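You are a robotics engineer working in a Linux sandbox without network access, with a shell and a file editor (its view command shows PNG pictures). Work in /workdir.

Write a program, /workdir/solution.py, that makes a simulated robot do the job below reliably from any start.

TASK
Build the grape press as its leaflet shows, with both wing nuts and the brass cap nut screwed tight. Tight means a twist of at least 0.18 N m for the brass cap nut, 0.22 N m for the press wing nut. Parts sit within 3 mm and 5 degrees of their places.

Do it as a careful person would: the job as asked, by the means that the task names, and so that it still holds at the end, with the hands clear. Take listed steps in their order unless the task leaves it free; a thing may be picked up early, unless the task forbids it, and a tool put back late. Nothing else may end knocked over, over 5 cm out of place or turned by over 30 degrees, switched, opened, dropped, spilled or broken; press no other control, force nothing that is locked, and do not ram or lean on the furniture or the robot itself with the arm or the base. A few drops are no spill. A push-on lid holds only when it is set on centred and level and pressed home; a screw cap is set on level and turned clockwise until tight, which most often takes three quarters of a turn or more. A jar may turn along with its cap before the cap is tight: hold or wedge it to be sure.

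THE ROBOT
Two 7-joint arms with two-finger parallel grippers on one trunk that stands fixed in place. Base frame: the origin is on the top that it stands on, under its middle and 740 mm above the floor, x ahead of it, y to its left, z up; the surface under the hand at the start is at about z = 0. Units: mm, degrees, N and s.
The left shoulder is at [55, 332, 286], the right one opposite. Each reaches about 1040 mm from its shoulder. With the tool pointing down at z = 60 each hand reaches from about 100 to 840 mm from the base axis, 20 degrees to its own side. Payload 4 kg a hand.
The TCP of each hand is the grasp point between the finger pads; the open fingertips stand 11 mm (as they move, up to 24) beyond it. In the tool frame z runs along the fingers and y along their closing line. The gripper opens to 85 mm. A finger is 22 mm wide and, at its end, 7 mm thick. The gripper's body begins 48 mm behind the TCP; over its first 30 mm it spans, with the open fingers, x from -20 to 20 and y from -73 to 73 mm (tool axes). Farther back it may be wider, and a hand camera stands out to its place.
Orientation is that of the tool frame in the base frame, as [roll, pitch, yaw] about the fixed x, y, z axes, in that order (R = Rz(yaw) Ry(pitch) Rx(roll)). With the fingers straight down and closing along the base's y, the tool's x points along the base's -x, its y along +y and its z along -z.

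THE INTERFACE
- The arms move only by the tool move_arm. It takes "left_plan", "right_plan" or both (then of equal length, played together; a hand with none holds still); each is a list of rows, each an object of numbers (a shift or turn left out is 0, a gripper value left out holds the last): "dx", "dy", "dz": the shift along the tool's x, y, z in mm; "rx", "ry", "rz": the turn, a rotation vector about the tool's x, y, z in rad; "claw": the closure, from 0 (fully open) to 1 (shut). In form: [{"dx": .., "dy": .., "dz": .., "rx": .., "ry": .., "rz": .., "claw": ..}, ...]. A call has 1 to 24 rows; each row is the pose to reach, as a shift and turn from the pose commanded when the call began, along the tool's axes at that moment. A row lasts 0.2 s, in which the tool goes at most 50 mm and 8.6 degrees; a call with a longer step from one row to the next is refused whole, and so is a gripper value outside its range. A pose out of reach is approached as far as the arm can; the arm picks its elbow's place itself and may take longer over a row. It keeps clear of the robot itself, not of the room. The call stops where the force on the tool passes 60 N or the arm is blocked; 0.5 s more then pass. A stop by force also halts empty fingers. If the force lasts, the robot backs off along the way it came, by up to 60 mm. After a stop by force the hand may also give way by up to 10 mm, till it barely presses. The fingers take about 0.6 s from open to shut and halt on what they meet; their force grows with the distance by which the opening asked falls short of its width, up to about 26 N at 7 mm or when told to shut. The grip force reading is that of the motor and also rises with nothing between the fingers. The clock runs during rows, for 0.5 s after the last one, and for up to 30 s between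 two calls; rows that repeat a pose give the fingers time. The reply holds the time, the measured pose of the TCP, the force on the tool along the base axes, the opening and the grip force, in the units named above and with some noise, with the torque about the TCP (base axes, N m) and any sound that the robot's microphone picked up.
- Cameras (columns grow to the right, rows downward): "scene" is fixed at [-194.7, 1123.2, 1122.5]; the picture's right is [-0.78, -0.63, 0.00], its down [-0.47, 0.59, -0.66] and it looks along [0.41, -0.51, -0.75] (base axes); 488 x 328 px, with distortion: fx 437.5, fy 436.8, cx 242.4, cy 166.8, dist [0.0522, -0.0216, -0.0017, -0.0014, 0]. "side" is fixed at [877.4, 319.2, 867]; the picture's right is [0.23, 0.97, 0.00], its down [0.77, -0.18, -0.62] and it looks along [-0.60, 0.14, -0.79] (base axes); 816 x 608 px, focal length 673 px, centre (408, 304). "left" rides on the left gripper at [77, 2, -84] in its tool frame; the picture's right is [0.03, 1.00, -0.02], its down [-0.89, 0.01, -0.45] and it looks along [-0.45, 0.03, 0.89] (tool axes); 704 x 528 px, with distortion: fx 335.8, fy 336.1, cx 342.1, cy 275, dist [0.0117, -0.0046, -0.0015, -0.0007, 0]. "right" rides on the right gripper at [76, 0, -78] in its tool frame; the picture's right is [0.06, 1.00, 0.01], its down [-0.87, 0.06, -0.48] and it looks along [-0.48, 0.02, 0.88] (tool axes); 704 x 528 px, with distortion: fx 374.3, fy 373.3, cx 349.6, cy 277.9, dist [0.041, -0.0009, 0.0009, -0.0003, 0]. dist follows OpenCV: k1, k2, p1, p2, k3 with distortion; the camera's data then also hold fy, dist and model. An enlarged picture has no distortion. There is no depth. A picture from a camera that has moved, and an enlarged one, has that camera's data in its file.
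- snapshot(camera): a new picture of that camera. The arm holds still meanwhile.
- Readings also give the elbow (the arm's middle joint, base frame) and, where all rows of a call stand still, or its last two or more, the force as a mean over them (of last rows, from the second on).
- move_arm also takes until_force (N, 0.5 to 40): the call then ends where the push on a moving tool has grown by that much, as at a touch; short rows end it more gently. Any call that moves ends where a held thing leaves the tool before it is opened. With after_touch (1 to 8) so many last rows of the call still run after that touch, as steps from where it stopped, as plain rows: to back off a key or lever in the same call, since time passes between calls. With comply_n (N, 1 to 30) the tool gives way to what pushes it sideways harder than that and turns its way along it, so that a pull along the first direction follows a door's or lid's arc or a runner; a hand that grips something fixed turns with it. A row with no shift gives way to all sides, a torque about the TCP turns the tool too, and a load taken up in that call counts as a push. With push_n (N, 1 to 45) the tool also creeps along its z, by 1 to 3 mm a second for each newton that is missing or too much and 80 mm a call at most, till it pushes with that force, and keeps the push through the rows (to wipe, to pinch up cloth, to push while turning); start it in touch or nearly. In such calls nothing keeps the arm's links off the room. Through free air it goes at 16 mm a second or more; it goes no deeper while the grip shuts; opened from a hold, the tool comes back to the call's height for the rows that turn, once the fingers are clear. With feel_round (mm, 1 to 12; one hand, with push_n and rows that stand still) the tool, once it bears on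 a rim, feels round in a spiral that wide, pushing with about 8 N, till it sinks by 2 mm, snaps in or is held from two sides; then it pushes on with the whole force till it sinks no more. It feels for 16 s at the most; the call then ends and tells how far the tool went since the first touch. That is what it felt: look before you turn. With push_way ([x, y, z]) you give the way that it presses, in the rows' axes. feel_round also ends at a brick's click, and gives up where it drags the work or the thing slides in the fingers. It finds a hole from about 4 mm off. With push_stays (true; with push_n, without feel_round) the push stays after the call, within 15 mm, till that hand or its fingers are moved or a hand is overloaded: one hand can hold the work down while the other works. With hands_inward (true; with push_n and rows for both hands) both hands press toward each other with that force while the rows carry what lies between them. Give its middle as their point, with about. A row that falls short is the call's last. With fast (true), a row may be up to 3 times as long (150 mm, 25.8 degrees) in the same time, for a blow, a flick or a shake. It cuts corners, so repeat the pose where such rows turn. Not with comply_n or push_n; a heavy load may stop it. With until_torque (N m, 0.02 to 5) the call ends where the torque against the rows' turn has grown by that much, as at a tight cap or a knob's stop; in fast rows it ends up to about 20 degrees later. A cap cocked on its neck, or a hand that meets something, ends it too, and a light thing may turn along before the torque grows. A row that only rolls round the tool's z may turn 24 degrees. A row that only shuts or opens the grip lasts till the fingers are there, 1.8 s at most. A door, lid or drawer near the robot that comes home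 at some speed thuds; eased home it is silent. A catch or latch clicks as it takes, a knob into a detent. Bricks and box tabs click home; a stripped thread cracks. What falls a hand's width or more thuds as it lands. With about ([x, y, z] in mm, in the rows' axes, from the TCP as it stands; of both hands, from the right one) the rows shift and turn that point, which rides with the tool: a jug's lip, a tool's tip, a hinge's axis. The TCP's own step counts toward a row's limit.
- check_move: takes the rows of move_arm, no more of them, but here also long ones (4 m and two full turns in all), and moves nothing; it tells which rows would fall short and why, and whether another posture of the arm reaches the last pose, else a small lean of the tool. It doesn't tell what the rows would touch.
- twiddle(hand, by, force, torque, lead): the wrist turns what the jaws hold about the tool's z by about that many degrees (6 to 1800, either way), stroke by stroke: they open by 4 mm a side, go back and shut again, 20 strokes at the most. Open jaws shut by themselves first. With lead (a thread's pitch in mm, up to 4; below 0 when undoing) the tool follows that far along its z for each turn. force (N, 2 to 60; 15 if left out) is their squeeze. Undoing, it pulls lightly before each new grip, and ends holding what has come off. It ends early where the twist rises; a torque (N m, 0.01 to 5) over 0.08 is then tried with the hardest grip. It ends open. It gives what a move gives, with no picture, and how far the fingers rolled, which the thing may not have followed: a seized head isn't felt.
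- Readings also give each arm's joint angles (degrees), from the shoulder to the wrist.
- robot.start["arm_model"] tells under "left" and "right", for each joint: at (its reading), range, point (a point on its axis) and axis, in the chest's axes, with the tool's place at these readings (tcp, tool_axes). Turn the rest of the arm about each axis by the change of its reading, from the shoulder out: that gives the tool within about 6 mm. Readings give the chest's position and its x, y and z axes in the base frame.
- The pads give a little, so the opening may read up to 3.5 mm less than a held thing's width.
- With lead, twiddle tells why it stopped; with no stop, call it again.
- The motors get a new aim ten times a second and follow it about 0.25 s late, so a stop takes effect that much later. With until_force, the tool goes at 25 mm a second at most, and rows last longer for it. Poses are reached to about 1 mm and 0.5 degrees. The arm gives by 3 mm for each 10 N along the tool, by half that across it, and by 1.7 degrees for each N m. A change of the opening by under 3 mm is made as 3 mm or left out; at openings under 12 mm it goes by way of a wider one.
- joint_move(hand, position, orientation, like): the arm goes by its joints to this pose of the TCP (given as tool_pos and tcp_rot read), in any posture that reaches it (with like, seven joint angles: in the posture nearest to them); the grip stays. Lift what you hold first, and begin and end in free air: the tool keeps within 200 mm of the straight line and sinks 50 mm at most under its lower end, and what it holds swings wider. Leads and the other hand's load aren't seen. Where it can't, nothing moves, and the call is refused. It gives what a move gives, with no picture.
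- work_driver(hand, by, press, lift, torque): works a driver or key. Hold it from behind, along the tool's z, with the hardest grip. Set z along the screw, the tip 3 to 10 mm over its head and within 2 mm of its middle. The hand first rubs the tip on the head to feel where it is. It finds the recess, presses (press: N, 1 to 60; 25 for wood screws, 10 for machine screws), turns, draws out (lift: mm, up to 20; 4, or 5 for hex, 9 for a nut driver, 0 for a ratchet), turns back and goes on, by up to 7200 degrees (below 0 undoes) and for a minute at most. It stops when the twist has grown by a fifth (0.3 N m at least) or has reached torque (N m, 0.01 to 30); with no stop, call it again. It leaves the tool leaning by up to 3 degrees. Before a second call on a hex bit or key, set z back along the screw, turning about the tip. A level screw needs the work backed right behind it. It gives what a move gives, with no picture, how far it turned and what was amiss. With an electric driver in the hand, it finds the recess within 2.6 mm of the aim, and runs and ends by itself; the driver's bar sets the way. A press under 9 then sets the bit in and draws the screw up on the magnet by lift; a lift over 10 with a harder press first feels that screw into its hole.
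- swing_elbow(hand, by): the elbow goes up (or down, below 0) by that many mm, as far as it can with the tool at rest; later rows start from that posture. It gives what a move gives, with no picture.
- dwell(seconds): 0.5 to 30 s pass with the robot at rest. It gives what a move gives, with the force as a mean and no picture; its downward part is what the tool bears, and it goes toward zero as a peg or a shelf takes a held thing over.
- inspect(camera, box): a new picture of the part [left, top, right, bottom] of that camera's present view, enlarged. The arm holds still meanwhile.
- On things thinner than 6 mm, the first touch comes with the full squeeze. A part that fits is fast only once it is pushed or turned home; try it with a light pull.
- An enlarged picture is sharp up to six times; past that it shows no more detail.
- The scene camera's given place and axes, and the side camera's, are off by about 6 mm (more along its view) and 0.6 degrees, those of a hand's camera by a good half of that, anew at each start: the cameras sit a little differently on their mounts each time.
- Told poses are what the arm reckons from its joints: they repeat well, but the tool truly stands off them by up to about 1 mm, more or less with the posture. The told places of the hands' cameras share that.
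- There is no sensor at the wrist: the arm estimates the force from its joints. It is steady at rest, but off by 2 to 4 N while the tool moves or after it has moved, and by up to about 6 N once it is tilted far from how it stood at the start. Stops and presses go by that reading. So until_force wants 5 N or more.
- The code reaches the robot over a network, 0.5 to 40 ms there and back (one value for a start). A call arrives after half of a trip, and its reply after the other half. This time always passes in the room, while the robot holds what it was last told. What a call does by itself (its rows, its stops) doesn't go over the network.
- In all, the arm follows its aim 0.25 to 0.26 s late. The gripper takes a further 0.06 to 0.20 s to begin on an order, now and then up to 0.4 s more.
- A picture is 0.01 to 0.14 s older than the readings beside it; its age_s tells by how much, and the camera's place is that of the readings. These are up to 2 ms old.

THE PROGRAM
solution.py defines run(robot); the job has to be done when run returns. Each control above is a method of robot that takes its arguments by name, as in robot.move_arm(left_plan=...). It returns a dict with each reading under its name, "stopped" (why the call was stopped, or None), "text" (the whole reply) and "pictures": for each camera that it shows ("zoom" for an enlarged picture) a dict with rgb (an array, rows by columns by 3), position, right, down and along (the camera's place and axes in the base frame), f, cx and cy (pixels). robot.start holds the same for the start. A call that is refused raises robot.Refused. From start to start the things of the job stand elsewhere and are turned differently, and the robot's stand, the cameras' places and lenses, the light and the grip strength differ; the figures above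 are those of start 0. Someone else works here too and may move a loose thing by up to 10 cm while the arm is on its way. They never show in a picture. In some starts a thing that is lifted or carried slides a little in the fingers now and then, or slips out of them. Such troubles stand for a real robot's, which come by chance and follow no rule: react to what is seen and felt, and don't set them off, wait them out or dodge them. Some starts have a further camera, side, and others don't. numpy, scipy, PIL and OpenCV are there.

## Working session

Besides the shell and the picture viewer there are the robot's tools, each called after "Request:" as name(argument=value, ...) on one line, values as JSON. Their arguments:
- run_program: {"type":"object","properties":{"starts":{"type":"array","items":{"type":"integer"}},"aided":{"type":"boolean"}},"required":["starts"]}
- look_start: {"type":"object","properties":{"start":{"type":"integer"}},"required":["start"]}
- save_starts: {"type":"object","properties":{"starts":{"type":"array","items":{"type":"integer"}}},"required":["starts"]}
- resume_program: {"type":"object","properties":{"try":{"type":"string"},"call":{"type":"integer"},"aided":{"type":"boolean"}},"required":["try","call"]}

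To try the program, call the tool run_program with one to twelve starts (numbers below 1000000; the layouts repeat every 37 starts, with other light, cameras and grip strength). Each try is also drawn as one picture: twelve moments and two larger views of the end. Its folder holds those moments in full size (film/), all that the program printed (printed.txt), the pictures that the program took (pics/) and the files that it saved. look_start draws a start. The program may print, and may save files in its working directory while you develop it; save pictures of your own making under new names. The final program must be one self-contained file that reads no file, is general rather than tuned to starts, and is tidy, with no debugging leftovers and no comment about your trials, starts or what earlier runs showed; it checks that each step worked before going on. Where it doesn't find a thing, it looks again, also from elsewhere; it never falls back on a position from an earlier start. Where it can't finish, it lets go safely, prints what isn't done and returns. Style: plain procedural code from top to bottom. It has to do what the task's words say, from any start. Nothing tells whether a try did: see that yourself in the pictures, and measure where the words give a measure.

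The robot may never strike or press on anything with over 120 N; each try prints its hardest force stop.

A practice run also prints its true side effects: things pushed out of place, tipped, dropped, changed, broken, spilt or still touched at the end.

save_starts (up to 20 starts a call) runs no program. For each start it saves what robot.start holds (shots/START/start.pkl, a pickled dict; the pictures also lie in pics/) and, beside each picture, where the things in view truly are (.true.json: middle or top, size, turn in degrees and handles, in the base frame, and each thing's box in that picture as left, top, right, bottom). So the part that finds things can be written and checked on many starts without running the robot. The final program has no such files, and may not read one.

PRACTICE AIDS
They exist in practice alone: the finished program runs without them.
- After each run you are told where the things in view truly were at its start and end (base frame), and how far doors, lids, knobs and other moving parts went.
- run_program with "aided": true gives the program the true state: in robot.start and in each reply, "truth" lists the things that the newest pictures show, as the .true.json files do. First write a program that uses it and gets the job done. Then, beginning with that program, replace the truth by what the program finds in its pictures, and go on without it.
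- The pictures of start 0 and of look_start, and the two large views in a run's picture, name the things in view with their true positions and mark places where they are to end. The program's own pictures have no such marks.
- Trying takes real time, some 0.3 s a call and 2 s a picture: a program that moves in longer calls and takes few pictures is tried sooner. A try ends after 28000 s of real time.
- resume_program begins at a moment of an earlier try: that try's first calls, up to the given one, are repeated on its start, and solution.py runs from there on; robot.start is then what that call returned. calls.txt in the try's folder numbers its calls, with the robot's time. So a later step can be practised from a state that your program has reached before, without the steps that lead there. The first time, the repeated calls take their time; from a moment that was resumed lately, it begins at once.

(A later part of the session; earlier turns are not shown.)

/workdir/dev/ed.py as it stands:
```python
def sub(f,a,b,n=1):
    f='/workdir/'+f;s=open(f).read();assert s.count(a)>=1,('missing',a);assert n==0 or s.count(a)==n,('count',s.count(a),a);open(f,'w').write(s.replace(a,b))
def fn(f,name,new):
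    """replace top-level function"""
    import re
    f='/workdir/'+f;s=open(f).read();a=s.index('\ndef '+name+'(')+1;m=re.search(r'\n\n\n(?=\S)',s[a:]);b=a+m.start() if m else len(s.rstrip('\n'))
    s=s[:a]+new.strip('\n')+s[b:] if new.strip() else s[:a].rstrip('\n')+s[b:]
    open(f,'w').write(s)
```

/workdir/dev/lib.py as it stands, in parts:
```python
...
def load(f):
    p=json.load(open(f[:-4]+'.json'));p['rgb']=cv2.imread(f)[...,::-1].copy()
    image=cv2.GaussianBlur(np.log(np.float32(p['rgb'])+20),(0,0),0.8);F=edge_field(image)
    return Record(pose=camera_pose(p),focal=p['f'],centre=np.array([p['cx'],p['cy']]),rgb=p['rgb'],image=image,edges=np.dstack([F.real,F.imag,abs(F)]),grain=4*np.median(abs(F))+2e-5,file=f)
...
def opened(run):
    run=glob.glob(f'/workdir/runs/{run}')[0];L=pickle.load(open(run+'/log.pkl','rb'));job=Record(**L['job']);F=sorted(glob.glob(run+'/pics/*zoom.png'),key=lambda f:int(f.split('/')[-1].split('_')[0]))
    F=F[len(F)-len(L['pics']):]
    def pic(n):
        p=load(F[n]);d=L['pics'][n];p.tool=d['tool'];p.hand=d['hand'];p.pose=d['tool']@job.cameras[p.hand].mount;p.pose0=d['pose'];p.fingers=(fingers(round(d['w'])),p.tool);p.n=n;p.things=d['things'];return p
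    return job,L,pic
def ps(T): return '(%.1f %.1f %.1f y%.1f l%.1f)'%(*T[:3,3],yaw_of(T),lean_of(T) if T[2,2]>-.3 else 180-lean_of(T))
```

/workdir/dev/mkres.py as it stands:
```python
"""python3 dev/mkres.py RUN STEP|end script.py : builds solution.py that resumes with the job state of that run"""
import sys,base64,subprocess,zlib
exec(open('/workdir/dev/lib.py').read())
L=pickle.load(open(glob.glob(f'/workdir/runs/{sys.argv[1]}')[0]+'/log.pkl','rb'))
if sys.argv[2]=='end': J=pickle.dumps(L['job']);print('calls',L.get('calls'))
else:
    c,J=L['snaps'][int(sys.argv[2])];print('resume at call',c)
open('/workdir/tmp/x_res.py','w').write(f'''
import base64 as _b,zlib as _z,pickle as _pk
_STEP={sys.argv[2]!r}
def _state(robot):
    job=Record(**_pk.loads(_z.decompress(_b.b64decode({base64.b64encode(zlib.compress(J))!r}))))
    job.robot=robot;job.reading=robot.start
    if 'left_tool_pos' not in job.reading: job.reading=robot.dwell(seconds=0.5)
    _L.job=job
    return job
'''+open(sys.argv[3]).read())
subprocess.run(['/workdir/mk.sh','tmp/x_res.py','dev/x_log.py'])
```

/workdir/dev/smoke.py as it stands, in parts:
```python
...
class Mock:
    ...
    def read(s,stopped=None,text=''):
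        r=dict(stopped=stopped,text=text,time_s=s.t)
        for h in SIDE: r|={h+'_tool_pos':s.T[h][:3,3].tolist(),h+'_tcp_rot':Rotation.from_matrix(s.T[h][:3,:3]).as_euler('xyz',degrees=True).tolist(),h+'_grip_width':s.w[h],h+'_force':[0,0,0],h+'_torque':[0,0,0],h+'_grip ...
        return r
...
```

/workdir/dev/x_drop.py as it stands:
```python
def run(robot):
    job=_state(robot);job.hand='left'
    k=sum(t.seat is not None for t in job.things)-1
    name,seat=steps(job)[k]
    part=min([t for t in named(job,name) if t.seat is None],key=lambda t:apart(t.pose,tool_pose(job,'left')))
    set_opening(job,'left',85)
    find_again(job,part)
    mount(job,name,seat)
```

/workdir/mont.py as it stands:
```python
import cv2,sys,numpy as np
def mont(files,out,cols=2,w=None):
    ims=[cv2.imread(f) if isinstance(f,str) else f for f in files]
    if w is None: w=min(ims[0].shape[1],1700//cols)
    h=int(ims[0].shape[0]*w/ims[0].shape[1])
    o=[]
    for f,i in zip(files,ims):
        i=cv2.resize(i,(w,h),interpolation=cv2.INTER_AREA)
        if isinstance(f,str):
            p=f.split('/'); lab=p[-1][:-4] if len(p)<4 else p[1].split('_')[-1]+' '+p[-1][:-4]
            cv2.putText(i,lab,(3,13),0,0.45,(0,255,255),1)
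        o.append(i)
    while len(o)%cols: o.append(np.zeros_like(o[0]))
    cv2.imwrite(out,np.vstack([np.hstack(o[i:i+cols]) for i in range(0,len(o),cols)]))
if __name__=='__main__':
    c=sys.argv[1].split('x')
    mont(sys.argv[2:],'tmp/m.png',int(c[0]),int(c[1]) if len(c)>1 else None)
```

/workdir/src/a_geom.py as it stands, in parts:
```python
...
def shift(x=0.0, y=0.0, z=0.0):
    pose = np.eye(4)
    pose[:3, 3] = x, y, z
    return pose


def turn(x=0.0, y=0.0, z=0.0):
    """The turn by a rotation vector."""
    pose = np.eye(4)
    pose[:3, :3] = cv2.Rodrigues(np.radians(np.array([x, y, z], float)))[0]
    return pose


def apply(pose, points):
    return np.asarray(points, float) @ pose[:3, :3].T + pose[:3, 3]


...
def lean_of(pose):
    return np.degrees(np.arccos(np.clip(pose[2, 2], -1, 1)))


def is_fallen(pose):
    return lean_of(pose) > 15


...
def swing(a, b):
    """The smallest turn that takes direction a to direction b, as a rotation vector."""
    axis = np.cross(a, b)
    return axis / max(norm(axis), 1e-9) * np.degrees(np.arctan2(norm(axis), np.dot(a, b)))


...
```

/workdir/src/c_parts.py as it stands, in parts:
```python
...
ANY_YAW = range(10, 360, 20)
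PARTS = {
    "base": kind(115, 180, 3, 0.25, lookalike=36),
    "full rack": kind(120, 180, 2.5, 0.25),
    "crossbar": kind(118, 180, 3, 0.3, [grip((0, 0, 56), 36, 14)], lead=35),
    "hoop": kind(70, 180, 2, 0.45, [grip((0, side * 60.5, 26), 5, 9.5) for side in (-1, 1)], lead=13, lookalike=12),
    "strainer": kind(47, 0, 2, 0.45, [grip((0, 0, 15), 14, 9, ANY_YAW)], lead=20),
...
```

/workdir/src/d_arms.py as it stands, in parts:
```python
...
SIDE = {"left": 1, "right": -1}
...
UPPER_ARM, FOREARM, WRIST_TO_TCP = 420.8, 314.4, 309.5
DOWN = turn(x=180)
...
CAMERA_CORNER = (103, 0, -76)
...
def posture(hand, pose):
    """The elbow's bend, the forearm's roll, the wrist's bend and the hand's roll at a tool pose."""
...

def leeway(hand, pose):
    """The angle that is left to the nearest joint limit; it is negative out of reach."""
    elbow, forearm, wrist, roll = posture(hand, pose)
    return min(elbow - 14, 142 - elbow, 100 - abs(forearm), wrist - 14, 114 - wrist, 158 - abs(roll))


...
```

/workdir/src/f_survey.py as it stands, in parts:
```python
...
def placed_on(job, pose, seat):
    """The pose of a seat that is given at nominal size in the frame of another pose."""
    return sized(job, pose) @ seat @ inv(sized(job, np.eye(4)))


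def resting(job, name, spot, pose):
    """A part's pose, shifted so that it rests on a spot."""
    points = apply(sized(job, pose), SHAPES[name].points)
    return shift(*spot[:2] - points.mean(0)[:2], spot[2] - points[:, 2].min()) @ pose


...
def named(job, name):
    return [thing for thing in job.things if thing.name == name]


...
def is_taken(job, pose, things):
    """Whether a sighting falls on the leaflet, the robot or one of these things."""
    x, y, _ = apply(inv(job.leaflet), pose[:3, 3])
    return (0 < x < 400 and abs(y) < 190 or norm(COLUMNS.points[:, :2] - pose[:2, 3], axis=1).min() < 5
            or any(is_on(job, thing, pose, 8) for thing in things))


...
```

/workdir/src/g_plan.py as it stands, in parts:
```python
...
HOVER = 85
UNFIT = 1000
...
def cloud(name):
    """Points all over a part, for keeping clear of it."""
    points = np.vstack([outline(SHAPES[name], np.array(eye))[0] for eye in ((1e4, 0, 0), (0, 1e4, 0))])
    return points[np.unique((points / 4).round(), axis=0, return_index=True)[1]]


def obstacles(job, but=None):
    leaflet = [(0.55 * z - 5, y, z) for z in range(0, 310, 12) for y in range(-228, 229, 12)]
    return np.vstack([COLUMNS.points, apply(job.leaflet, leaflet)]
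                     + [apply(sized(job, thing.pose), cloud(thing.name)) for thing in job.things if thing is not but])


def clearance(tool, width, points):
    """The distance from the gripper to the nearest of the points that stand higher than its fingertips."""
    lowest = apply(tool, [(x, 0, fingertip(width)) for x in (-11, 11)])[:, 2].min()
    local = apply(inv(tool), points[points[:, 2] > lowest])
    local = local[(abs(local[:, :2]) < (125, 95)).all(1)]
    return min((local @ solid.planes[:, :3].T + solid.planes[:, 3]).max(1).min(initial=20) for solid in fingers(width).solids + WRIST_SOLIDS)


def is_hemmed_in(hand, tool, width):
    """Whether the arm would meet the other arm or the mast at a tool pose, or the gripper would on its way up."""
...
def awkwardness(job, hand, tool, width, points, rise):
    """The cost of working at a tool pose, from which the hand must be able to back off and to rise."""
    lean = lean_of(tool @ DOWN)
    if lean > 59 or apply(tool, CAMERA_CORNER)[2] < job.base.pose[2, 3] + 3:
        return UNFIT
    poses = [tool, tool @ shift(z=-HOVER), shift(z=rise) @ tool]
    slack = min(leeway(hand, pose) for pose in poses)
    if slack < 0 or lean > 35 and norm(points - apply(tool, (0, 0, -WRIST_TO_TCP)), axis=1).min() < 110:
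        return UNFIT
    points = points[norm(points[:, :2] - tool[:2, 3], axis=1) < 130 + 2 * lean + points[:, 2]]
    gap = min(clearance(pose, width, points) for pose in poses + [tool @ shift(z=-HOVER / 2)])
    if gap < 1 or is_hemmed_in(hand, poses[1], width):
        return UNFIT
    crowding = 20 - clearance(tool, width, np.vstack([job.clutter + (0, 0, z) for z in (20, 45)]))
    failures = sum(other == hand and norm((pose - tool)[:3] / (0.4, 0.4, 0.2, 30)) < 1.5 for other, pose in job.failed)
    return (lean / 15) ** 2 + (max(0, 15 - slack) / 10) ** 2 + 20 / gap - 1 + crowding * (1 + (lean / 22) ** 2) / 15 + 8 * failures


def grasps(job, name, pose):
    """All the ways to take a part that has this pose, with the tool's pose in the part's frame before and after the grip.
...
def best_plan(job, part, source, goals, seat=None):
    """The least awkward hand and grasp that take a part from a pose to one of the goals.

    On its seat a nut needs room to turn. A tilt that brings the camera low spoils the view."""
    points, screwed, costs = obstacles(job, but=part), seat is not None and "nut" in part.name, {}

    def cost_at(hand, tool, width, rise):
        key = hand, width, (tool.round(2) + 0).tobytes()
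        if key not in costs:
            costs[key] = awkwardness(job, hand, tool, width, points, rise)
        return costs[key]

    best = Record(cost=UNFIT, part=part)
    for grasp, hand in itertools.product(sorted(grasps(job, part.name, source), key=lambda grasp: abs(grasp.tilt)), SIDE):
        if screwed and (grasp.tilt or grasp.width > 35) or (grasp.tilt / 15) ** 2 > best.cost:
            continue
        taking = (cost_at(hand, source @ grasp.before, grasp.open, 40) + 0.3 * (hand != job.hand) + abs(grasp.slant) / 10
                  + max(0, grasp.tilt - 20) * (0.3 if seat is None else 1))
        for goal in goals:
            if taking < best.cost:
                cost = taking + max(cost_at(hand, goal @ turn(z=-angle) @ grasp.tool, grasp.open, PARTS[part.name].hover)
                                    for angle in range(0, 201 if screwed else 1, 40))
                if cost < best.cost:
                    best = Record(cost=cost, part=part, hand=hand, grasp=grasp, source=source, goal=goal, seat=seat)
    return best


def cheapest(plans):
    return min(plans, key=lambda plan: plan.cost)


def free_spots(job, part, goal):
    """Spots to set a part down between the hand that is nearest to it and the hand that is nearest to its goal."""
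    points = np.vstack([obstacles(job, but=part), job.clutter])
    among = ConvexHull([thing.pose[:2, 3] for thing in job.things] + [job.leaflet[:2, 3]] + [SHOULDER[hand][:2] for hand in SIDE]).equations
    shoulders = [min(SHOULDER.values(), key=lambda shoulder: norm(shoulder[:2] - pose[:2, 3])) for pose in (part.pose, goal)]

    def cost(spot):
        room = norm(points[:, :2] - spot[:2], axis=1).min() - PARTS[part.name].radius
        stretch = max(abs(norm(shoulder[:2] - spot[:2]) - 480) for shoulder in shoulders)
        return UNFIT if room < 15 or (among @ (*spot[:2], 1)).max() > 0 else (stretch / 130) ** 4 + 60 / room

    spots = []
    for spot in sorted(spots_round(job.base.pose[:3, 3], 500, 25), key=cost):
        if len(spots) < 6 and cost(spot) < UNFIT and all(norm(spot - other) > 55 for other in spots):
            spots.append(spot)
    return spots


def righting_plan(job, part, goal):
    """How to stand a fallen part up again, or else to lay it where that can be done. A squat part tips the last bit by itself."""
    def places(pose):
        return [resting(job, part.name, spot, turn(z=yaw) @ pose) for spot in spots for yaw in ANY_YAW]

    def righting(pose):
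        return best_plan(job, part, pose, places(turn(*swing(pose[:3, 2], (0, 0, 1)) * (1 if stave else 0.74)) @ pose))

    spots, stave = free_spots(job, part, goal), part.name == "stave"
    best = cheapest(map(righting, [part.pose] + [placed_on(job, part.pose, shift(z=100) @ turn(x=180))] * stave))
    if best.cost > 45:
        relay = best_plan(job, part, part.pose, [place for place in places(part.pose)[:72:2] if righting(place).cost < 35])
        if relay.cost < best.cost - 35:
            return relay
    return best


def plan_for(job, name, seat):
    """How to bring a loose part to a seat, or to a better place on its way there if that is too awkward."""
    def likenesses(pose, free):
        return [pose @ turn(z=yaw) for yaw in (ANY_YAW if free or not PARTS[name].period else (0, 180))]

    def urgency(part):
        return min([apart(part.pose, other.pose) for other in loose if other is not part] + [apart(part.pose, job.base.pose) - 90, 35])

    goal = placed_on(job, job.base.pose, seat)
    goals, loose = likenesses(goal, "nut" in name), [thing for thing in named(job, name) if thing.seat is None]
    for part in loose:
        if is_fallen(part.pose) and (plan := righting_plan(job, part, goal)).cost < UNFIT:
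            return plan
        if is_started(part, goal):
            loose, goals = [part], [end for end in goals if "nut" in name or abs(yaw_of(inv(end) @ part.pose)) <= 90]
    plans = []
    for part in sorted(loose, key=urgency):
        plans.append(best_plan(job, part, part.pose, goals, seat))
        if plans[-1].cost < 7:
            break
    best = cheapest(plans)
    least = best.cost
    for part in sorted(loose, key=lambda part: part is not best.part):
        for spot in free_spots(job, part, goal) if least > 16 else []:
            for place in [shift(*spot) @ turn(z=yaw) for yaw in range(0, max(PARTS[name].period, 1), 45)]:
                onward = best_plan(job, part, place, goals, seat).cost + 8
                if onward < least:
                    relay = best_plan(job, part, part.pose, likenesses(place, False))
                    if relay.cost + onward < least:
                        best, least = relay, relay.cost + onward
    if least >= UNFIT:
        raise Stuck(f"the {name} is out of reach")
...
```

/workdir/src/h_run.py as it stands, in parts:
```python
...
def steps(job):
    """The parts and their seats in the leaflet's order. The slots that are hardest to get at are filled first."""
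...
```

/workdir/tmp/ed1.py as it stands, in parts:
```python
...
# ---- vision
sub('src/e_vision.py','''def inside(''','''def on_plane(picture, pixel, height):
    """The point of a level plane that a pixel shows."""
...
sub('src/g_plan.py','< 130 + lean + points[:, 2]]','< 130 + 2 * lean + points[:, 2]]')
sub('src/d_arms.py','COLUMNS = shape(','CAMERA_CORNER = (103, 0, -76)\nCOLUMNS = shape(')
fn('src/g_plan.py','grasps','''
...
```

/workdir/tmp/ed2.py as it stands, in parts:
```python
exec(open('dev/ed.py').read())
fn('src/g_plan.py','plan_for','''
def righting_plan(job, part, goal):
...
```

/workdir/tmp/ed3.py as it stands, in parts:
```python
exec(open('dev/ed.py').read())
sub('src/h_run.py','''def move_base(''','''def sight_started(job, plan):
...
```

Request:
resume_program(try="041_start16", call=253)

```text
start 16: the program ran to its end; ended at 517 s after 34 calls; force stops 0; side effects: none; picture: runs/044_start16/film.png
truly, at the start (base frame, mm): grape press base middle [380.0, 8.0, 86.0], turned -91.0 degrees; strainer disc middle [124.0, 25.0, 3.0], turned 66.0 degrees; oak stave middle [458.0, 425.0, 50.0], turned 40.0 degrees; oak stave middle [484.0, 394.0, 50.0], turned 40.0 degrees; oak stave middle [511.0, 363.0, 50.0], turned -141.0 degrees; oak stave middle [537.0, 332.0, 50.0], turned 40.0 degrees; oak stave middle [563.0, 301.0, 50.0], turned 40.0 degrees; oak stave middle [409.0, 383.0, 50.0], turned 40.0 degrees; oak stave middle [436.0, 352.0, 50.0], turned 40.0 degrees; oak stave middle [462.0, 321.0, 50.0], turned 40.0 degrees; oak stave middle [488.0, 290.0, 50.0], turned 40.0 degrees; oak stave middle [515.0, 259.0, 50.0], turned 40.0 degrees; basket hoop middle [487.0, -192.0, 8.0], turned -70.0 degrees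; press crossbar middle [214.0, 212.0, 41.0], turned 23.0 degrees; spindle handle middle [546.0, 8.0, -1.0], turned 88.0 degrees; thick washer middle [357.0, -277.0, -4.0], turned -108.0 degrees
truly, at the end (base frame, mm): grape press base middle [380.0, 8.0, 86.0], turned -91.0 degrees; strainer disc middle [390.0, 8.0, 32.0], turned -68.0 degrees; oak stave middle [365.0, 231.0, -3.0], turned 121.0 degrees; oak stave middle [389.0, -48.0, 69.0], turned -1.0 degrees; oak stave middle [510.0, 363.0, 50.0], turned -141.0 degrees; oak stave middle [537.0, 332.0, 50.0], turned 40.0 degrees; oak stave middle [424.0, 53.0, 69.0], turned 143.0 degrees; oak stave middle [356.0, -37.0, 69.0], turned -37.0 degrees; oak stave middle [358.0, 54.0, 69.0], turned 35.0 degrees; oak stave middle [336.0, -8.0, 69.0], turned -73.0 degrees; oak stave middle [337.0, 26.0, 69.0], turned -109.0 degrees; oak stave middle [391.0, 64.0, 69.0], turned 179.0 degrees; basket hoop middle [487.0, -192.0, 8.0], turned -70.0 degrees; press crossbar middle [214.0, 212.0, 41.0], turned 23.0 degrees; spindle handle middle [546.0, 8.0, -1.0], turned 88.0 degrees; thick washer middle [357.0, -277.0, -4.0], turned -108.0 degrees
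```

```bash
cd /workdir && grep -v '^ *$' runs/044_start16/printed.txt | cut -c1-250
```

```text
solution.py:615: RuntimeWarning: invalid value encountered in scalar divide
  return Record(picture=picture, points=points[seen], ways=ways[seen], share=seen.sum() / facing.sum())
[t453 w331 p4]   NOTE search [440. 220. -10.] 0.54 sh 1.00 (406.9 257.3 -6.6 y-59.4 l88.3) L88 0.53 sh 1.00 (323.8 207.9 -4.5 y120.6 l89.9) L90
[t453 w331 p4]   found again stave (406.9 257.3 -6.6 y-59.4 l88.3)
#0 call 11 stave
[t453 w336 p4] TAKE stave (561.9 301.4 0.9 y42.1 l0.3) left cost 2.7 w 10 tilt 0 (562.4 301.2 95.1 y-137.9 l0.3) -> (423.8 52.6 113.4 y-37.1 l0.1)
   sight p4 True 0.72 sh 0.92 [ 0.1 -1.1 -0.1] [-0.1 -0.2 -1.7]
   guide p5 0.69 sh 0.90 [ 0.3 -0.4 -1.4] [-0.  -0.  -0.2]
   took t496.8 True w 0.0 40.4 [-1.7, -0.9, 1.3]
   base p6 0.57 sh 0.69 [ 0.3 -0.2  0.1] [ 0.  -0.   0.1]
   held p8 0.60 sh 0.92 [-0.5 -0.1 -0.4] [ 0.2  0.6 -0.1] w 0.0
   short -0.5 [-0.1 -0.6]
   sight p9 True 0.75 sh 0.92 [0.1 0.2 0.5] [ 0.  -0.3 -0.2]
[t517 w381 p10] END
```

```bash
cd /workdir && python3 - <<'E'
exec(open('dev/ed.py').read())
sub('src/e_vision.py','share=seen.sum() / facing.sum())','share=seen.sum() / max(facing.sum(), 1))')
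E
cat > tmp/t.py <<'E'
exec(open('dev/lib.py').read())
job,L,pic=opened('044_start16')
part=[t for t in job.things if is_fallen(t.pose)][0]
goal=placed_on(job,job.base.pose,steps(job)[7][1])
print(free_spots(job,part,goal),ps(job.leaflet),[t.name+ps(t.pose) for t in job.things if t.seat is None])
points=obstacles(job,but=part)
for pose in [part.pose,placed_on(job, part.pose, shift(z=100) @ turn(x=180))]:
  for g in grasps(job,'stave',pose):
    T=pose@g.before
    print(g.tilt,round(g.width),ps(T),[(round(awkwardness(job,h,T,g.open,points,40)),posture(h,T).round()) for h in SIDE],'gap %.1f'%clearance(T,g.open,points))
cv2.imwrite('tmp/m.png',np.hstack([pic(0).rgb,pic(1).rgb])[...,::-1])
E
python3 tmp/t.py
```

```text
[array([ 190.07, -116.8 ,   -9.77]), array([ 140.07, -141.8 ,   -9.77]), array([  90.07, -166.8 ,   -9.77]), array([215.07, -66.8 ,  -9.77]), array([ 240.07, -141.8 ,   -9.77]), array([ 190.07, -191.8 ,   -9.77])] (614.4 -106.0 -10.0 y4.0 l0.0) ['rack(485.7 341.7 -9.5 y40.3 l0.2)', 'crossbar(213.8 211.5 -10.0 y22.5 l0.0)', 'hoop(486.7 -191.3 -11.0 y-70.3 l0.0)', 'handle(545.3 8.3 -10.5 y88.1 l0.0)', 'wing nut(367.5 -131.7 -10.1 y3.3 l0.0)', 'wing nut(374.9 -220.4 -10.1 y-21.1 l0.0)', 'washer(357.1 -276.1 -10.0 y-0.0 l0.0)', 'washer(134.2 -277.6 -10.1 y0.0 l0.0)', 'cap nut(270.4 -247.0 -10.1 y0.0 l0.0)', 'stave(406.9 257.3 -6.6 y-59.4 l88.3)', 'stave(510.4 362.1 -0.4 y39.1 l0.2)', 'stave(535.6 332.2 0.5 y42.4 l0.5)']
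0 27 (335.4 214.7 14.2 y30.6 l0.0) [(1000, array([134.,  -0.,  11., -53.])), (1000, array([68., -0., 54., 33.]))] gap -11.4
-10 27 (334.8 214.4 15.1 y30.6 l10.0) [(1000, array([ 140.,   83.,    9., -145.])), (1000, array([80., -9., 39., 42.]))] gap -13.4
10 27 (336.0 215.1 15.1 y30.6 l10.0) [(1000, array([128., -18.,  23., -28.])), (1000, array([54.,  5., 71., 28.]))] gap -14.9
-20 27 (334.2 214.0 16.1 y30.6 l20.0) [(1000, array([144., 108.,  20., 178.])), (1000, array([ 90., -29.,  26.,  64.]))] gap -13.6
20 27 (336.6 215.4 16.1 y30.6 l20.0) [(1000, array([121., -22.,  36., -20.])), (1000, array([34.,  9., 90., 26.]))] gap -10.1
-32 27 (331.7 212.5 16.5 y30.6 l32.0) [(1000, array([146., 107.,  34., 163.])), (1000, array([100., -78.,  22., 116.]))] gap -14.4
32 27 (339.1 216.9 16.5 y30.6 l32.0) [(1000, array([112., -23.,  51., -15.])), (1000, array([  0.,  15., 118.,  29.]))] gap -2.6
-40 27 (329.3 211.1 15.8 y30.6 l40.0) [(1000, array([145., 101.,  41., 157.])), (1000, array([ 106., -104.,   29.,  145.]))] gap -15.6
40 27 (341.6 218.3 15.8 y30.6 l40.0) [(1000, array([105., -23.,  60., -13.])), (1000, array([  0.,  19., 124.,  30.]))] gap -2.4
-48 27 (327.0 209.7 14.6 y30.6 l48.0) [(1000, array([143.,  94.,  46., 154.])), (1000, array([ 110., -117.,   40.,  162.]))] gap -17.7
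48 27 (343.9 219.7 14.6 y30.6 l48.0) [(1000, array([ 99., -23.,  69., -12.])), (1000, array([  0.,  22., 129.,  31.]))] gap -15.0
-56 27 (324.8 208.4 13.0 y30.6 l56.0) [(1000, array([139.,  86.,  51., 153.])), (1000, array([ 112., -122.,   51.,  171.]))] gap -19.5
0 27 (335.4 214.7 14.2 y-149.4 l0.0) [(1000, array([134.,   0.,  11., 127.])), (1000, array([  68.,    0.,   54., -147.]))] gap -11.4
-10 27 (336.0 215.1 15.1 y-149.4 l10.0) [(1000, array([128., -18.,  23., 152.])), (1000, array([  54.,    5.,   71., -152.]))] gap -14.9
10 27 (334.8 214.4 15.1 y-149.4 l10.0) [(1000, array([140.,  83.,   9.,  35.])), (1000, array([  80.,   -9.,   39., -138.]))] gap -13.4
-20 27 (336.6 215.4 16.1 y-149.4 l20.0) [(1000, array([121., -22.,  36., 160.])), (1000, array([  34.,    9.,   90., -154.]))] gap -10.1
20 27 (334.2 214.0 16.1 y-149.4 l20.0) [(1000, array([144., 108.,  20.,  -2.])), (1000, array([  90.,  -29.,   26., -116.]))] gap -13.6
-32 27 (339.1 216.9 16.5 y-149.4 l32.0) [(1000, array([112., -23.,  51., 165.])), (1000, array([   0.,   15.,  118., -151.]))] gap -2.6
32 27 (331.7 212.5 16.5 y-149.4 l32.0) [(1000, array([146., 107.,  34., -17.])), (1000, array([100., -78.,  22., -64.]))] gap -14.4
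-40 27 (341.6 218.3 15.8 y-149.4 l40.0) [(1000, array([105., -23.,  60., 167.])), (1000, array([   0.,   19.,  124., -150.]))] gap 1.4
40 27 (329.3 211.1 15.8 y-149.4 l40.0) [(1000, array([145., 101.,  41., -23.])), (1000, array([ 106., -104.,   29.,  -35.]))] gap -15.6
-48 27 (343.9 219.7 14.6 y-149.4 l48.0) [(1000, array([ 99., -23.,  69., 168.])), (1000, array([   0.,   22.,  129., -149.]))] gap 5.4
48 27 (327.0 209.7 14.6 y-149.4 l48.0) [(1000, array([143.,  94.,  46., -26.])), (1000, array([ 110., -117.,   40.,  -18.]))] gap -17.7
-56 27 (346.1 221.0 13.0 y-149.4 l56.0) [(1000, array([ 92., -24.,  78., 168.])), (1000, array([   0.,   26.,  134., -148.]))] gap 3.3
0 27 (395.2 250.4 14.2 y30.6 l0.0) [(1, array([126.,  -0.,  17., -44.])), (0, array([49., -0., 65., 29.]))] gap 20.0
-10 27 (395.0 250.2 14.9 y30.6 l10.0) [(1000, array([ 133.,   56.,    9., -107.])), (0, array([64., -7., 47., 36.]))] gap 20.0
10 27 (395.5 250.5 14.9 y30.6 l10.0) [(0, array([119., -12.,  31., -27.])), (1000, array([25.,  5., 87., 27.]))] gap 20.0
-20 27 (394.6 250.0 16.0 y30.6 l20.0) [(1000, array([ 139.,  110.,   18., -168.])), (2, array([ 77., -21.,  32.,  51.]))] gap 20.0
20 27 (395.9 250.7 16.0 y30.6 l20.0) [(3, array([110., -16.,  44., -21.])), (1000, array([  0.,   9., 110.,  27.]))] gap 9.8
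-32 27 (391.9 248.4 16.5 y30.6 l32.0) [(1000, array([143., 118.,  35., 169.])), (6, array([ 89., -62.,  22.,  94.]))] gap 9.7
32 27 (398.5 252.3 16.5 y30.6 l32.0) [(1000, array([100., -18.,  59., -17.])), (1000, array([  0.,  14., 119.,  27.]))] gap -6.1
-40 27 (389.3 246.8 15.8 y30.6 l40.0) [(1000, array([145., 115.,  44., 159.])), (20, array([ 95., -96.,  25., 130.]))] gap 1.6
40 27 (401.2 253.9 15.8 y30.6 l40.0) [(1000, array([ 93., -19.,  69., -15.])), (1000, array([  0.,  17., 124.,  28.]))] gap -15.5
-48 27 (386.7 245.3 14.6 y30.6 l48.0) [(1000, array([144., 110.,  52., 153.])), (1000, array([ 100., -115.,   34.,  152.]))] gap -9.9
48 27 (403.8 255.4 14.6 y30.6 l48.0) [(1000, array([ 85., -19.,  79., -14.])), (1000, array([  0.,  21., 130.,  29.]))] gap -19.7
-56 27 (384.3 243.9 13.0 y30.6 l56.0) [(1000, array([142., 102.,  58., 149.])), (1000, array([ 103., -124.,   46.,  164.]))] gap -18.8
0 27 (395.2 250.4 14.2 y-149.4 l0.0) [(1, array([126.,   0.,  17., 136.])), (1, array([  49.,    0.,   65., -151.]))] gap 20.0
-10 27 (395.5 250.5 14.9 y-149.4 l10.0) [(1, array([119., -12.,  31., 153.])), (1000, array([  25.,    5.,   87., -153.]))] gap 20.0
10 27 (395.0 250.2 14.9 y-149.4 l10.0) [(1000, array([133.,  56.,   9.,  73.])), (0, array([  64.,   -7.,   47., -144.]))] gap 20.0
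-20 27 (395.9 250.7 16.0 y-149.4 l20.0) [(1000, array([110., -16.,  44., 159.])), (1000, array([   0.,    9.,  110., -153.]))] gap 20.0
20 27 (394.6 250.0 16.0 y-149.4 l20.0) [(1000, array([139., 110.,  18.,  12.])), (2, array([  77.,  -21.,   32., -129.]))] gap 14.7
-32 27 (398.5 252.3 16.5 y-149.4 l32.0) [(1000, array([100., -18.,  59., 163.])), (1000, array([   0.,   14.,  119., -153.]))] gap 15.2
32 27 (391.9 248.4 16.5 y-149.4 l32.0) [(1000, array([143., 118.,  35., -11.])), (6, array([ 89., -62.,  22., -86.]))] gap 11.8
-40 27 (401.2 253.9 15.8 y-149.4 l40.0) [(1000, array([ 93., -19.,  69., 165.])), (1000, array([   0.,   17.,  124., -152.]))] gap 7.0
40 27 (389.3 246.8 15.8 y-149.4 l40.0) [(1000, array([145., 115.,  44., -21.])), (20, array([ 95., -96.,  25., -50.]))] gap 1.6
-48 27 (403.8 255.4 14.6 y-149.4 l48.0) [(1000, array([ 85., -19.,  79., 166.])), (1000, array([   0.,   21.,  130., -151.]))] gap -7.7
48 27 (386.7 245.3 14.6 y-149.4 l48.0) [(1000, array([144., 110.,  52., -27.])), (1000, array([ 100., -115.,   34.,  -28.]))] gap -9.9
-56 27 (406.2 256.8 13.0 y-149.4 l56.0) [(1000, array([ 77., -20.,  88., 166.])), (1000, array([   0.,   25.,  135., -150.]))] gap -32.0
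```

```bash
cd /workdir && cat > tmp/t.py <<'E'
exec(open('dev/lib.py').read())
print('tool x yaw relative to radial, 0..180 step 15')
for tilt,z,rise in ((-56,14,40),(-48,14,40),(-40,14,40),(40,14,40),(34,90,145),(42,90,145),(50,90,145),(-50,90,145),(36,25,85)):
    print('tilt',tilt,'z',z,end=': ')
    for r in range(150,901,75):
        s=''
        for yaw in range(0,181,15):
            T=shift(60+r,330,z)@turn(z=yaw)@turn(y=tilt)@DOWN
            s+='#' if min(leeway('left',P) for P in (T,T@shift(z=-85),shift(z=rise)@T))>0 else '.'
        print(r,s,end=' ')
    print()
E
python3 tmp/t.py
```

```text
tool x yaw relative to radial, 0..180 step 15
tilt -56 z 14: 150 ............. 225 ............. 300 ............. 375 ............. 450 ......###.... 525 .....###..... 600 ....###...... 675 ...###....... 750 ...##........ 825 ..##......... 900 ..#.......... 
tilt -48 z 14: 150 ............. 225 ............. 300 ............. 375 ............. 450 ......####... 525 ....#####.... 600 ...####...... 675 ...###....... 750 ..###........ 825 ..##......... 900 .##.......... 
tilt -40 z 14: 150 ............. 225 ............. 300 ............. 375 .......#..... 450 .....#####... 525 ...######.... 600 ...#####..... 675 ..#####...... 750 ..####....... 825 .###......... 900 ##........... 
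tilt 40 z 14: 150 ######....... 225 #######...... 300 #########.... 375 #########.... 450 #########.... 525 ....######... 600 .....#####... 675 ......#####.. 750 .......####.. 825 .........###. 900 ...........#. 
tilt 34 z 90: 150 ######....... 225 #######...... 300 #########.... 375 ##########... 450 ##########... 525 ...########.. 600 .....######.. 675 ......######. 750 ........####. 825 ..........##. 900 ............. 
tilt 42 z 90: 150 ######....... 225 ########..... 300 #########.... 375 ##########... 450 ...#######... 525 ....######... 600 .....######.. 675 .......####.. 750 ........####. 825 .........###. 900 ...........#. 
tilt 50 z 90: 150 #######...... 225 ########..... 300 #########.... 375 ..########... 450 ....######... 525 .....#####... 600 ......####... 675 .......###... 750 ........###.. 825 .........###. 900 ..........##. 
tilt -50 z 90: 150 ............. 225 ............. 300 ............. 375 ......###.... 450 ....#####.... 525 ...#####..... 600 ...####...... 675 ...###....... 750 ..###........ 825 .###......... 900 .##.......... 
tilt 36 z 25: 150 ######....... 225 #######...... 300 #########.... 375 #########.... 450 #########.... 525 ...#######... 600 .....######.. 675 ......#####.. 750 .......#####. 825 .........###. 900 ...........#. 
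```

View /workdir/tmp/m.png

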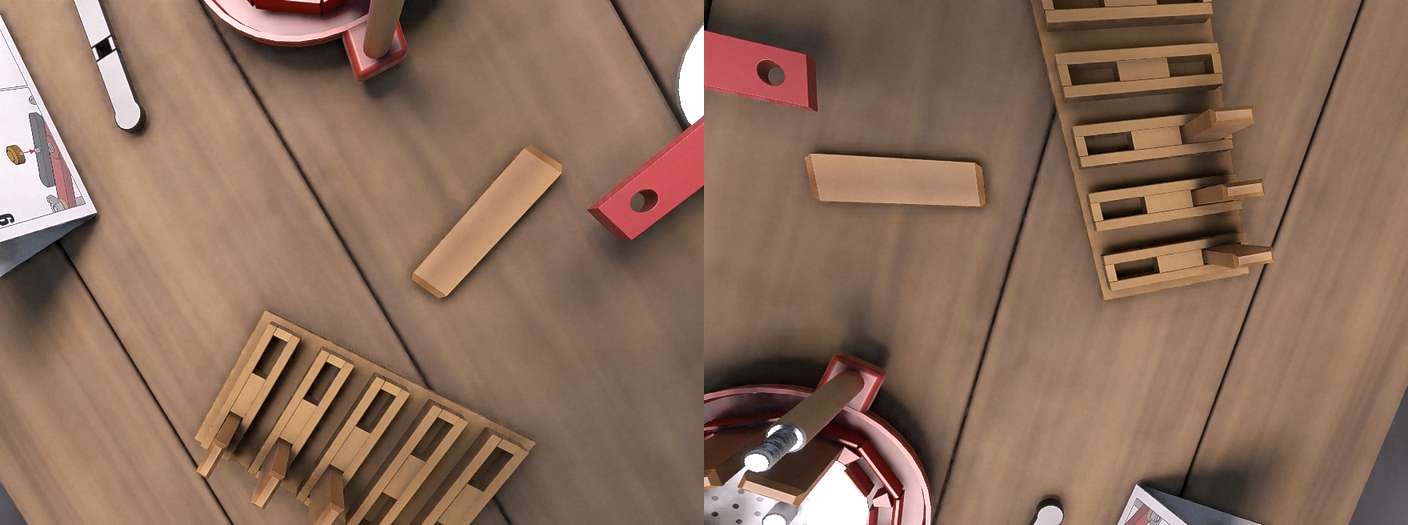

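```bash
cd /workdir && python3 - <<'E'
exec(open('dev/ed.py').read())
sub('src/d_arms.py','def leeway(hand, pose):','def leeway(hand, pose, most_roll=158):')
sub('src/d_arms.py','158 - abs(roll))','most_roll - abs(roll))')
sub('src/g_plan.py','''    slack = min(leeway(hand, pose) for pose in poses)
    if slack < 0 or lean > 35 and norm(points - apply(tool, (0, 0, -WRIST_TO_TCP)), axis=1).min() < 110:
        return UNFIT
''','''    if any(leeway(hand, pose, 172) < 0 for pose in poses):
        return UNFIT
    if lean > 35 and norm(points - apply(tool, (0, 0, -WRIST_TO_TCP)), axis=1).min() < 110:
        return UNFIT
''')
sub('src/g_plan.py','''    return (lean / 15) ** 2 + (max(0, 15 - slack) / 10) ** 2 + 20''','''    strain = max(0, *(15 - leeway(hand, pose) for pose in poses))
    return (lean / 15) ** 2 + (strain / 10) ** 2 + 20''')
sub('src/g_plan.py','len(spots) < 6 and cost(spot) < UNFIT and all(norm(spot - other) > 55','len(spots) < 10 and cost(spot) < UNFIT and all(norm(spot - other) > 85')
sub('src/g_plan.py','for spot in free_spots(job, part, goal) if least','for spot in free_spots(job, part, goal)[:5] if least')
sub('src/g_plan.py','places(part.pose)[:72:2]','places(part.pose)[::2]')
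E
cat > tmp/t.py <<'E'
exec(open('dev/lib.py').read())
for tilt,z,rise in ((-56,14,40),(-48,14,40),(-50,90,145)):
    print('tilt',tilt,'z',z,end=': ')
    for r in range(150,701,75):
        s=''
        for yaw in range(0,181,15):
            T=shift(60+r,330,z)@turn(z=yaw)@turn(y=tilt)@DOWN
            s+='#' if min(leeway('left',P,172) for P in (T,T@shift(z=-85),shift(z=rise)@T))>0 else '.'
        print(r,s,end=' ')
    print()
job,L,pic=opened('044_start16')
part=[t for t in job.things if is_fallen(t.pose)][0]
goal=placed_on(job,job.base.pose,steps(job)[7][1])
print(np.round(free_spots(job,part,goal))[:,:2].tolist())
t=time.time();p=righting_plan(job,part,goal);print(time.time()-t,p.cost,p.hand,p.grasp.tilt,ps(p.source@p.grasp.before),ps(p.goal),ps(p.goal@p.grasp.tool))
E
python3 tmp/t.py
```

```text
tilt -56 z 14: 150 ............. 225 ............. 300 .......###... 375 ......#####.. 450 .....####.... 525 ....####..... 600 ....###...... 675 ...###....... 
tilt -48 z 14: 150 ............. 225 ............. 300 .......####.. 375 .....######.. 450 ....######... 525 ....#####.... 600 ...####...... 675 ...###....... 
tilt -50 z 90: 150 ............. 225 .......###... 300 .....######.. 375 ....#######.. 450 ...######.... 525 ...#####..... 600 ...####...... 675 ...###....... 
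[[190.0, -117.0], [90.0, -167.0], [490.0, 133.0], [240.0, -42.0], [265.0, -167.0], [190.0, -217.0], [140.0, -42.0], [415.0, 208.0], [315.0, -92.0], [190.0, 33.0]]Traceback (most recent call last):
  File "/workdir/tmp/t.py", line 15, in <module>
    t=time.time();p=righting_plan(job,part,goal);print(time.time()-t,p.cost,p.hand,p.grasp.tilt,ps(p.source@p.grasp.before),ps(p.goal),ps(p.goal@p.grasp.tool))
                                                                            ^^^^^^
AttributeError: 'types.SimpleNamespace' object has no attribute 'hand'
```

```bash
cd /workdir && cat > tmp/t.py <<'E'
exec(open('dev/lib.py').read())
job,L,pic=opened('044_start16')
part=[t for t in job.things if is_fallen(t.pose)][0]
goal=placed_on(job,job.base.pose,steps(job)[7][1]);points=obstacles(job,but=part)
def why(hand,tool,width,rise):
    lean = lean_of(tool @ DOWN)
    if lean > 59: return 'L'
    if apply(tool, CAMERA_CORNER)[2] < job.base.pose[2, 3] + 3: return 'C'
    poses = [tool, tool @ shift(z=-HOVER), shift(z=rise) @ tool]
    if any(leeway(hand, pose, 172) < 0 for pose in poses): return '.'
    if lean > 35 and norm(points - apply(tool, (0, 0, -WRIST_TO_TCP)), axis=1).min() < 110: return 'w'
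    if min(clearance(pose, width, points) for pose in poses + [tool @ shift(z=-HOVER / 2)])<1: return 'g'
    if is_hemmed_in(hand, poses[1], width): return 'h'
    return '#'
G={g.tilt:g for g in grasps(job,'stave',part.pose) if lean_of(g.tool@DOWN)<60}
print({k:round(lean_of(g.tool@DOWN)) for k,g in G.items()})
up=turn(*swing(part.pose[:3,2],(0,0,1)))@part.pose
for spot in free_spots(job,part,goal):
    for h in SIDE:
        print(spot[:2].round(),h[0],*[''.join(why(h,resting(job,'stave',spot,turn(z=y)@P)@G[k].tool,41,r) for y in ANY_YAW) for k in (-48,40) for P,r in ((part.pose,40),(up,145))])
E
python3 tmp/t.py
```

```text
{-32: 56, -40: 48, -48: 40, -56: 32, 32: 56, 40: 48, 48: 40}
[ 190. -117.] l w.....gwg......whw g#....wwhww....#gg w.....#wgw.....whw ##....wwhw......#g
[ 190. -117.] r .....#gwgw........ g####ww.......##gg ....###wgw###www.. ...##ww........##g
[  90. -167.] l ......#ww.....whhh ##...wwhhw.....### .....##w##....whhg #.....whh.......##
[  90. -167.] r .......ww##....... ###gwww#........## ......#w###gwww#.. ..................
[490. 133.] l www......##g.....g #####...ggg#g..... wwg#....##ggg....g ####.....gggg.....
[490. 133.] r ...gw.........#gg. .....#ggg..#g##... ..g#w.........ggg. .....#gg....g#w...
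[240. -42.] l ww....ggw.......wh g##....wwwww#.#ggg ww#..gggwwg....ww# gg.....wwww.....gg
[240. -42.] r ....#gggww...w.... g#####ww.....##ggg ....#gggwwg###www. g..#w#ww......gggg
[ 265. -167.] l .......ggw.....www ggg...##ww......#g w......gggw....www gg....whww.......g
[ 265. -167.] r ....###gg......... ggg####......####g ...###ggggwg##w... ..####........###.
[ 190. -217.] l .......#ww....whgw g#....wwww......## .......gww....whww w#....wgw........#
[ 190. -217.] r .....###w......... g####w........#### ....###gww###w.... ..................
[140. -42.] l ww...#ww.......wwg ##....wwwhwww##### wwww##www#.....wwg #......wwgw...####
[140. -42.] r .....#wwww#....... ###w#wwww.....#### .....#www##wwgwww. #...wgww.......###
[415. 208.] l gwwgg...ggg....... #g###....ggggg#### ggwggww#ggggg..... ####......gggg...#
[415. 208.] r ...ggw.........wg. ......w##...gg#... ...ggw........wwg. ......ww#...gg#...
[315. -92.] l w......ggg.....whw ggg....##ww.....gg ww.....gggw....w#w ggg....w#ww......g
[315. -92.] r ....#gggg...gg.... ggggg###....#ggggg ...g#gggggwwgg#w.. ..ggg##......#gggg
[190.  33.] l gww#............ww ##.....www#g###ggg gw###wwww#.....www #.......wwww...ggg
[190.  33.] r .....wwww....whw.. ###wwwhww....##ggg ....#wwww#gwwwhww. #...wwhww.....#ggg
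```

```bash
cd /workdir && python3 - <<'E'
exec(open('dev/ed.py').read())
sub('src/g_plan.py','''    points, screwed, costs = obstacles(job, but=part), seat is not None and "nut" in part.name, {}
''','''    points, screwed = obstacles(job, but=part), seat is not None and "nut" in part.name
''')
sub('src/g_plan.py','''        key = hand, width, (tool.round(2) + 0).tobytes()
        if key not in costs:
            costs[key] = awkwardness(job, hand, tool, width, points, rise)
        return costs[key]''','''        key = id(part), hand, (tool.round(2) + 0).tobytes(), width, rise
        if key not in job.costs:
            job.costs[key] = awkwardness(job, hand, tool, width, points, rise)
        return job.costs[key]''')
sub('src/g_plan.py','''    goal = placed_on(job, job.base.pose, seat)
    goals, loose''','''    goal, job.costs = placed_on(job, job.base.pose, seat), {}
    goals, loose''')
fn('src/g_plan.py','righting_plan','''
def righting_plan(job, part, goal):
    """How to stand a fallen part up again, or else to lay it where that can be done. A squat part tips the last bit by itself."""
    def places(pose):
        pose = resting(job, part.name, np.zeros(3), pose)
        return [shift(*spot) @ turn(z=yaw) @ pose for spot in spots for yaw in ANY_YAW]

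    def righting(pose):
        return best_plan(job, part, pose, places(turn(*swing(pose[:3, 2], (0, 0, 1)) * (1 if stave else 0.74)) @ pose))

    spots, stave = free_spots(job, part, goal), part.name == "stave"
    sources = [part.pose] + [placed_on(job, part.pose, shift(z=100) @ turn(x=180))] * stave
    best = cheapest(map(righting, sources))
    if best.cost < 55:
        return best
    relay = cheapest(best_plan(job, part, source, [place for place in places(source) if righting(place).cost < 45]) for source in sources)
    return relay if relay.cost < min(UNFIT, best.cost - 45) else best
''')
sub('src/g_plan.py','relay.cost < min(UNFIT, best.cost - 45)','relay.cost + 45 < best.cost')
E
cat > tmp/t.py <<'E'
exec(open('dev/lib.py').read())
rng=np.random.default_rng(int(sys.argv[1]))
for S in rng.permutation([15,19,20,21,23,24,25,27,28,29,30])[:6]:
  L=pickle.load(open(f'runs/041_start{S}/log.pkl','rb'))
  for k in (int(rng.integers(1,11)),15+int(rng.integers(2))):
    job=Record(**pickle.loads(L['snaps'][k][1]));job.failed=[];name,seat=steps(job)[k]
    part=[t for t in named(job,name) if t.seat is None][0];goal=placed_on(job,job.base.pose,seat);P=obstacles(job,but=part);P=P[P[:,2]<60]
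    while 1:
        a=rng.random();spot=(part.pose*a+goal*(1-a))[:3,3]+rng.normal(size=3)*70;spot[2]=job.base.pose[2,3]
        T=resting(job,name,spot,turn(z=rng.random()*360)@turn(x=PARTS[name].falls[0][0]))
        if min(norm(P[:,:2]-q[:2],axis=1).min() for q in apply(T,cloud(name))[::3])>5 and not is_taken(job,T,[t for t in job.things if t is not part]): break
    part.pose=T;o=[]
    for i in range(2):
        t=time.time();job.costs={};p=righting_plan(job,part,goal)
        o.append('| %.0fs cost %.0f'%(time.time()-t,p.cost))
        if p.cost>=UNFIT: break
        o+=[p.hand,p.grasp.tilt,ps(p.goal),'l%.0f'%lean_of(p.goal@p.grasp.tool@DOWN)]
        if lean_of(p.goal)<45: break
        part.pose=p.goal
    print(S,k,name,ps(T),*o,flush=True)
E
python3 tmp/t.py 1 > tmp/o0 & python3 tmp/t.py 2 > tmp/o1; wait; cat tmp/o0 tmp/o1
```

```text
27 9 stave (-134.6 47.1 1.5 y99.7 l90.0) | 23s cost 1000
27 15 wing nut (387.6 106.7 12.0 y-80.4 l56.0) | 19s cost 1 left 0 (144.9 -180.2 12.0 y69.6 l56.0) l0 | 1s cost 25 left 40 (281.9 -280.4 2.5 y-60.4 l32.2) l52
30 5 stave (178.3 119.2 3.4 y-98.9 l90.0) | 24s cost 0 right 0 (507.1 68.0 3.4 y-28.9 l90.0) l0 | 1s cost 19 left -40 (259.4 -123.1 -1.3 y-58.9 l0.0) l50
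30 15 wing nut (137.3 40.8 12.9 y-68.3 l56.0) | 18s cost 2 right -10 (358.1 -115.8 12.9 y1.7 l56.0) l10 | 1s cost 30 right 40 (409.0 -118.5 4.1 y-8.3 l32.2) l52
24 7 stave (505.2 98.5 1.7 y-86.7 l90.0) | 25s cost 1 left 10 (428.7 -88.5 1.7 y-56.7 l90.0) l10 | 1s cost 20 left -32 (364.8 135.9 -2.9 y-6.7 l0.0) l58
24 15 wing nut (279.5 -122.9 11.4 y27.8 l56.0) | 1s cost 26 right 40 (368.0 231.9 2.6 y-142.2 l32.2) l52
23 4 stave (163.7 -57.9 1.5 y121.6 l90.0) | 24s cost 1 left 0 (491.1 -41.5 1.5 y131.6 l90.0) l0 | 1s cost 23 left -32 (530.2 -6.8 -3.8 y1.6 l0.0) l58
23 15 wing nut (221.1 -117.9 12.2 y167.7 l56.0) | 21s cost 0 left 0 (362.0 -262.0 12.2 y-122.3 l56.0) l0 | 1s cost 26 left 40 (359.2 -254.3 2.4 y-52.3 l32.2) l52
15 5 stave (282.9 526.1 -1.7 y-76.8 l90.0) | 23s cost 3 left 10 (586.5 323.3 -1.7 y-26.8 l90.0) l10 | 2s cost 18 left -40 (564.3 279.4 -6.6 y-16.8 l0.0) l50
15 16 wing nut (522.8 290.6 9.0 y8.6 l56.0) | 1s cost 19 right -48 (436.3 58.3 -0.3 y38.6 l32.2) l44
19 1 stave (533.4 207.2 2.1 y-88.1 l90.0) | 23s cost 0 left 0 (452.4 -83.0 2.1 y-78.1 l90.0) l0 | 1s cost 19 left -40 (401.9 -93.6 -3.1 y-28.1 l0.0) l50
19 15 wing nut (259.6 -75.4 12.8 y87.7 l56.0) | 22s cost 1000
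20 9 stave (364.2 250.9 -4.4 y75.3 l90.0) | 25s cost 4 right -10 (185.5 -52.9 -4.4 y85.3 l90.0) l10 | 3s cost 21 left -40 (332.1 -56.7 -9.1 y95.3 l0.0) l50
20 15 wing nut (393.0 -242.7 5.2 y19.0 l56.0) | 1s cost 34 right -48 (408.2 -112.6 -3.6 y-171.0 l32.2) l44
15 8 stave (364.2 271.0 -1.3 y92.8 l90.0) | 1s cost 25 left 32 (464.4 5.2 -6.2 y142.8 l0.0) l58
15 16 wing nut (395.0 270.2 9.0 y-20.2 l56.0) | 1s cost 26 left 40 (511.9 100.0 -0.3 y149.8 l32.2) l52
29 7 stave (418.7 330.0 -3.4 y-173.5 l90.0) | 1s cost 22 left -32 (116.0 -108.1 -8.5 y-83.5 l0.0) l58
29 15 wing nut (382.4 210.4 6.7 y-42.4 l56.0) | 20s cost 3 right 10 (242.7 -0.7 6.7 y-12.4 l56.0) l10 | 1s cost 39 left 40 (412.3 62.3 -3.0 y137.6 l32.2) l52
27 9 stave (96.3 44.1 1.5 y57.1 l90.0) | 24s cost 2 right 10 (414.7 157.1 1.5 y-132.9 l90.0) l10 | 1s cost 20 right -32 (402.6 -133.6 -3.5 y-162.9 l0.0) l58
27 15 wing nut (175.5 -207.7 12.0 y-79.5 l56.0) | 21s cost 0 left 0 (403.7 -150.1 12.0 y-9.5 l56.0) l0 | 1s cost 29 right 40 (405.8 -161.9 2.5 y-139.5 l32.2) l52
30 3 stave (177.7 221.1 3.1 y73.1 l90.0) | 24s cost 1000
30 16 wing nut (106.3 -22.3 12.9 y-30.2 l56.0) | 20s cost 1000
24 10 stave (432.0 163.5 1.5 y9.2 l90.0) | 1s cost 31 left -32 (389.7 135.7 -3.2 y159.2 l0.0) l58
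24 15 wing nut (342.7 120.8 11.4 y-53.6 l56.0) | 22s cost 6 left 20 (219.4 -195.3 11.4 y-143.6 l56.0) l20 | 1s cost 39 right 40 (360.4 234.3 2.6 y106.4 l32.2) l52
```

```bash
cd /workdir && python3 dev/mkres.py 041_start16 end dev/x_drop.py
```

```text
1645 solution.py
calls 303
```

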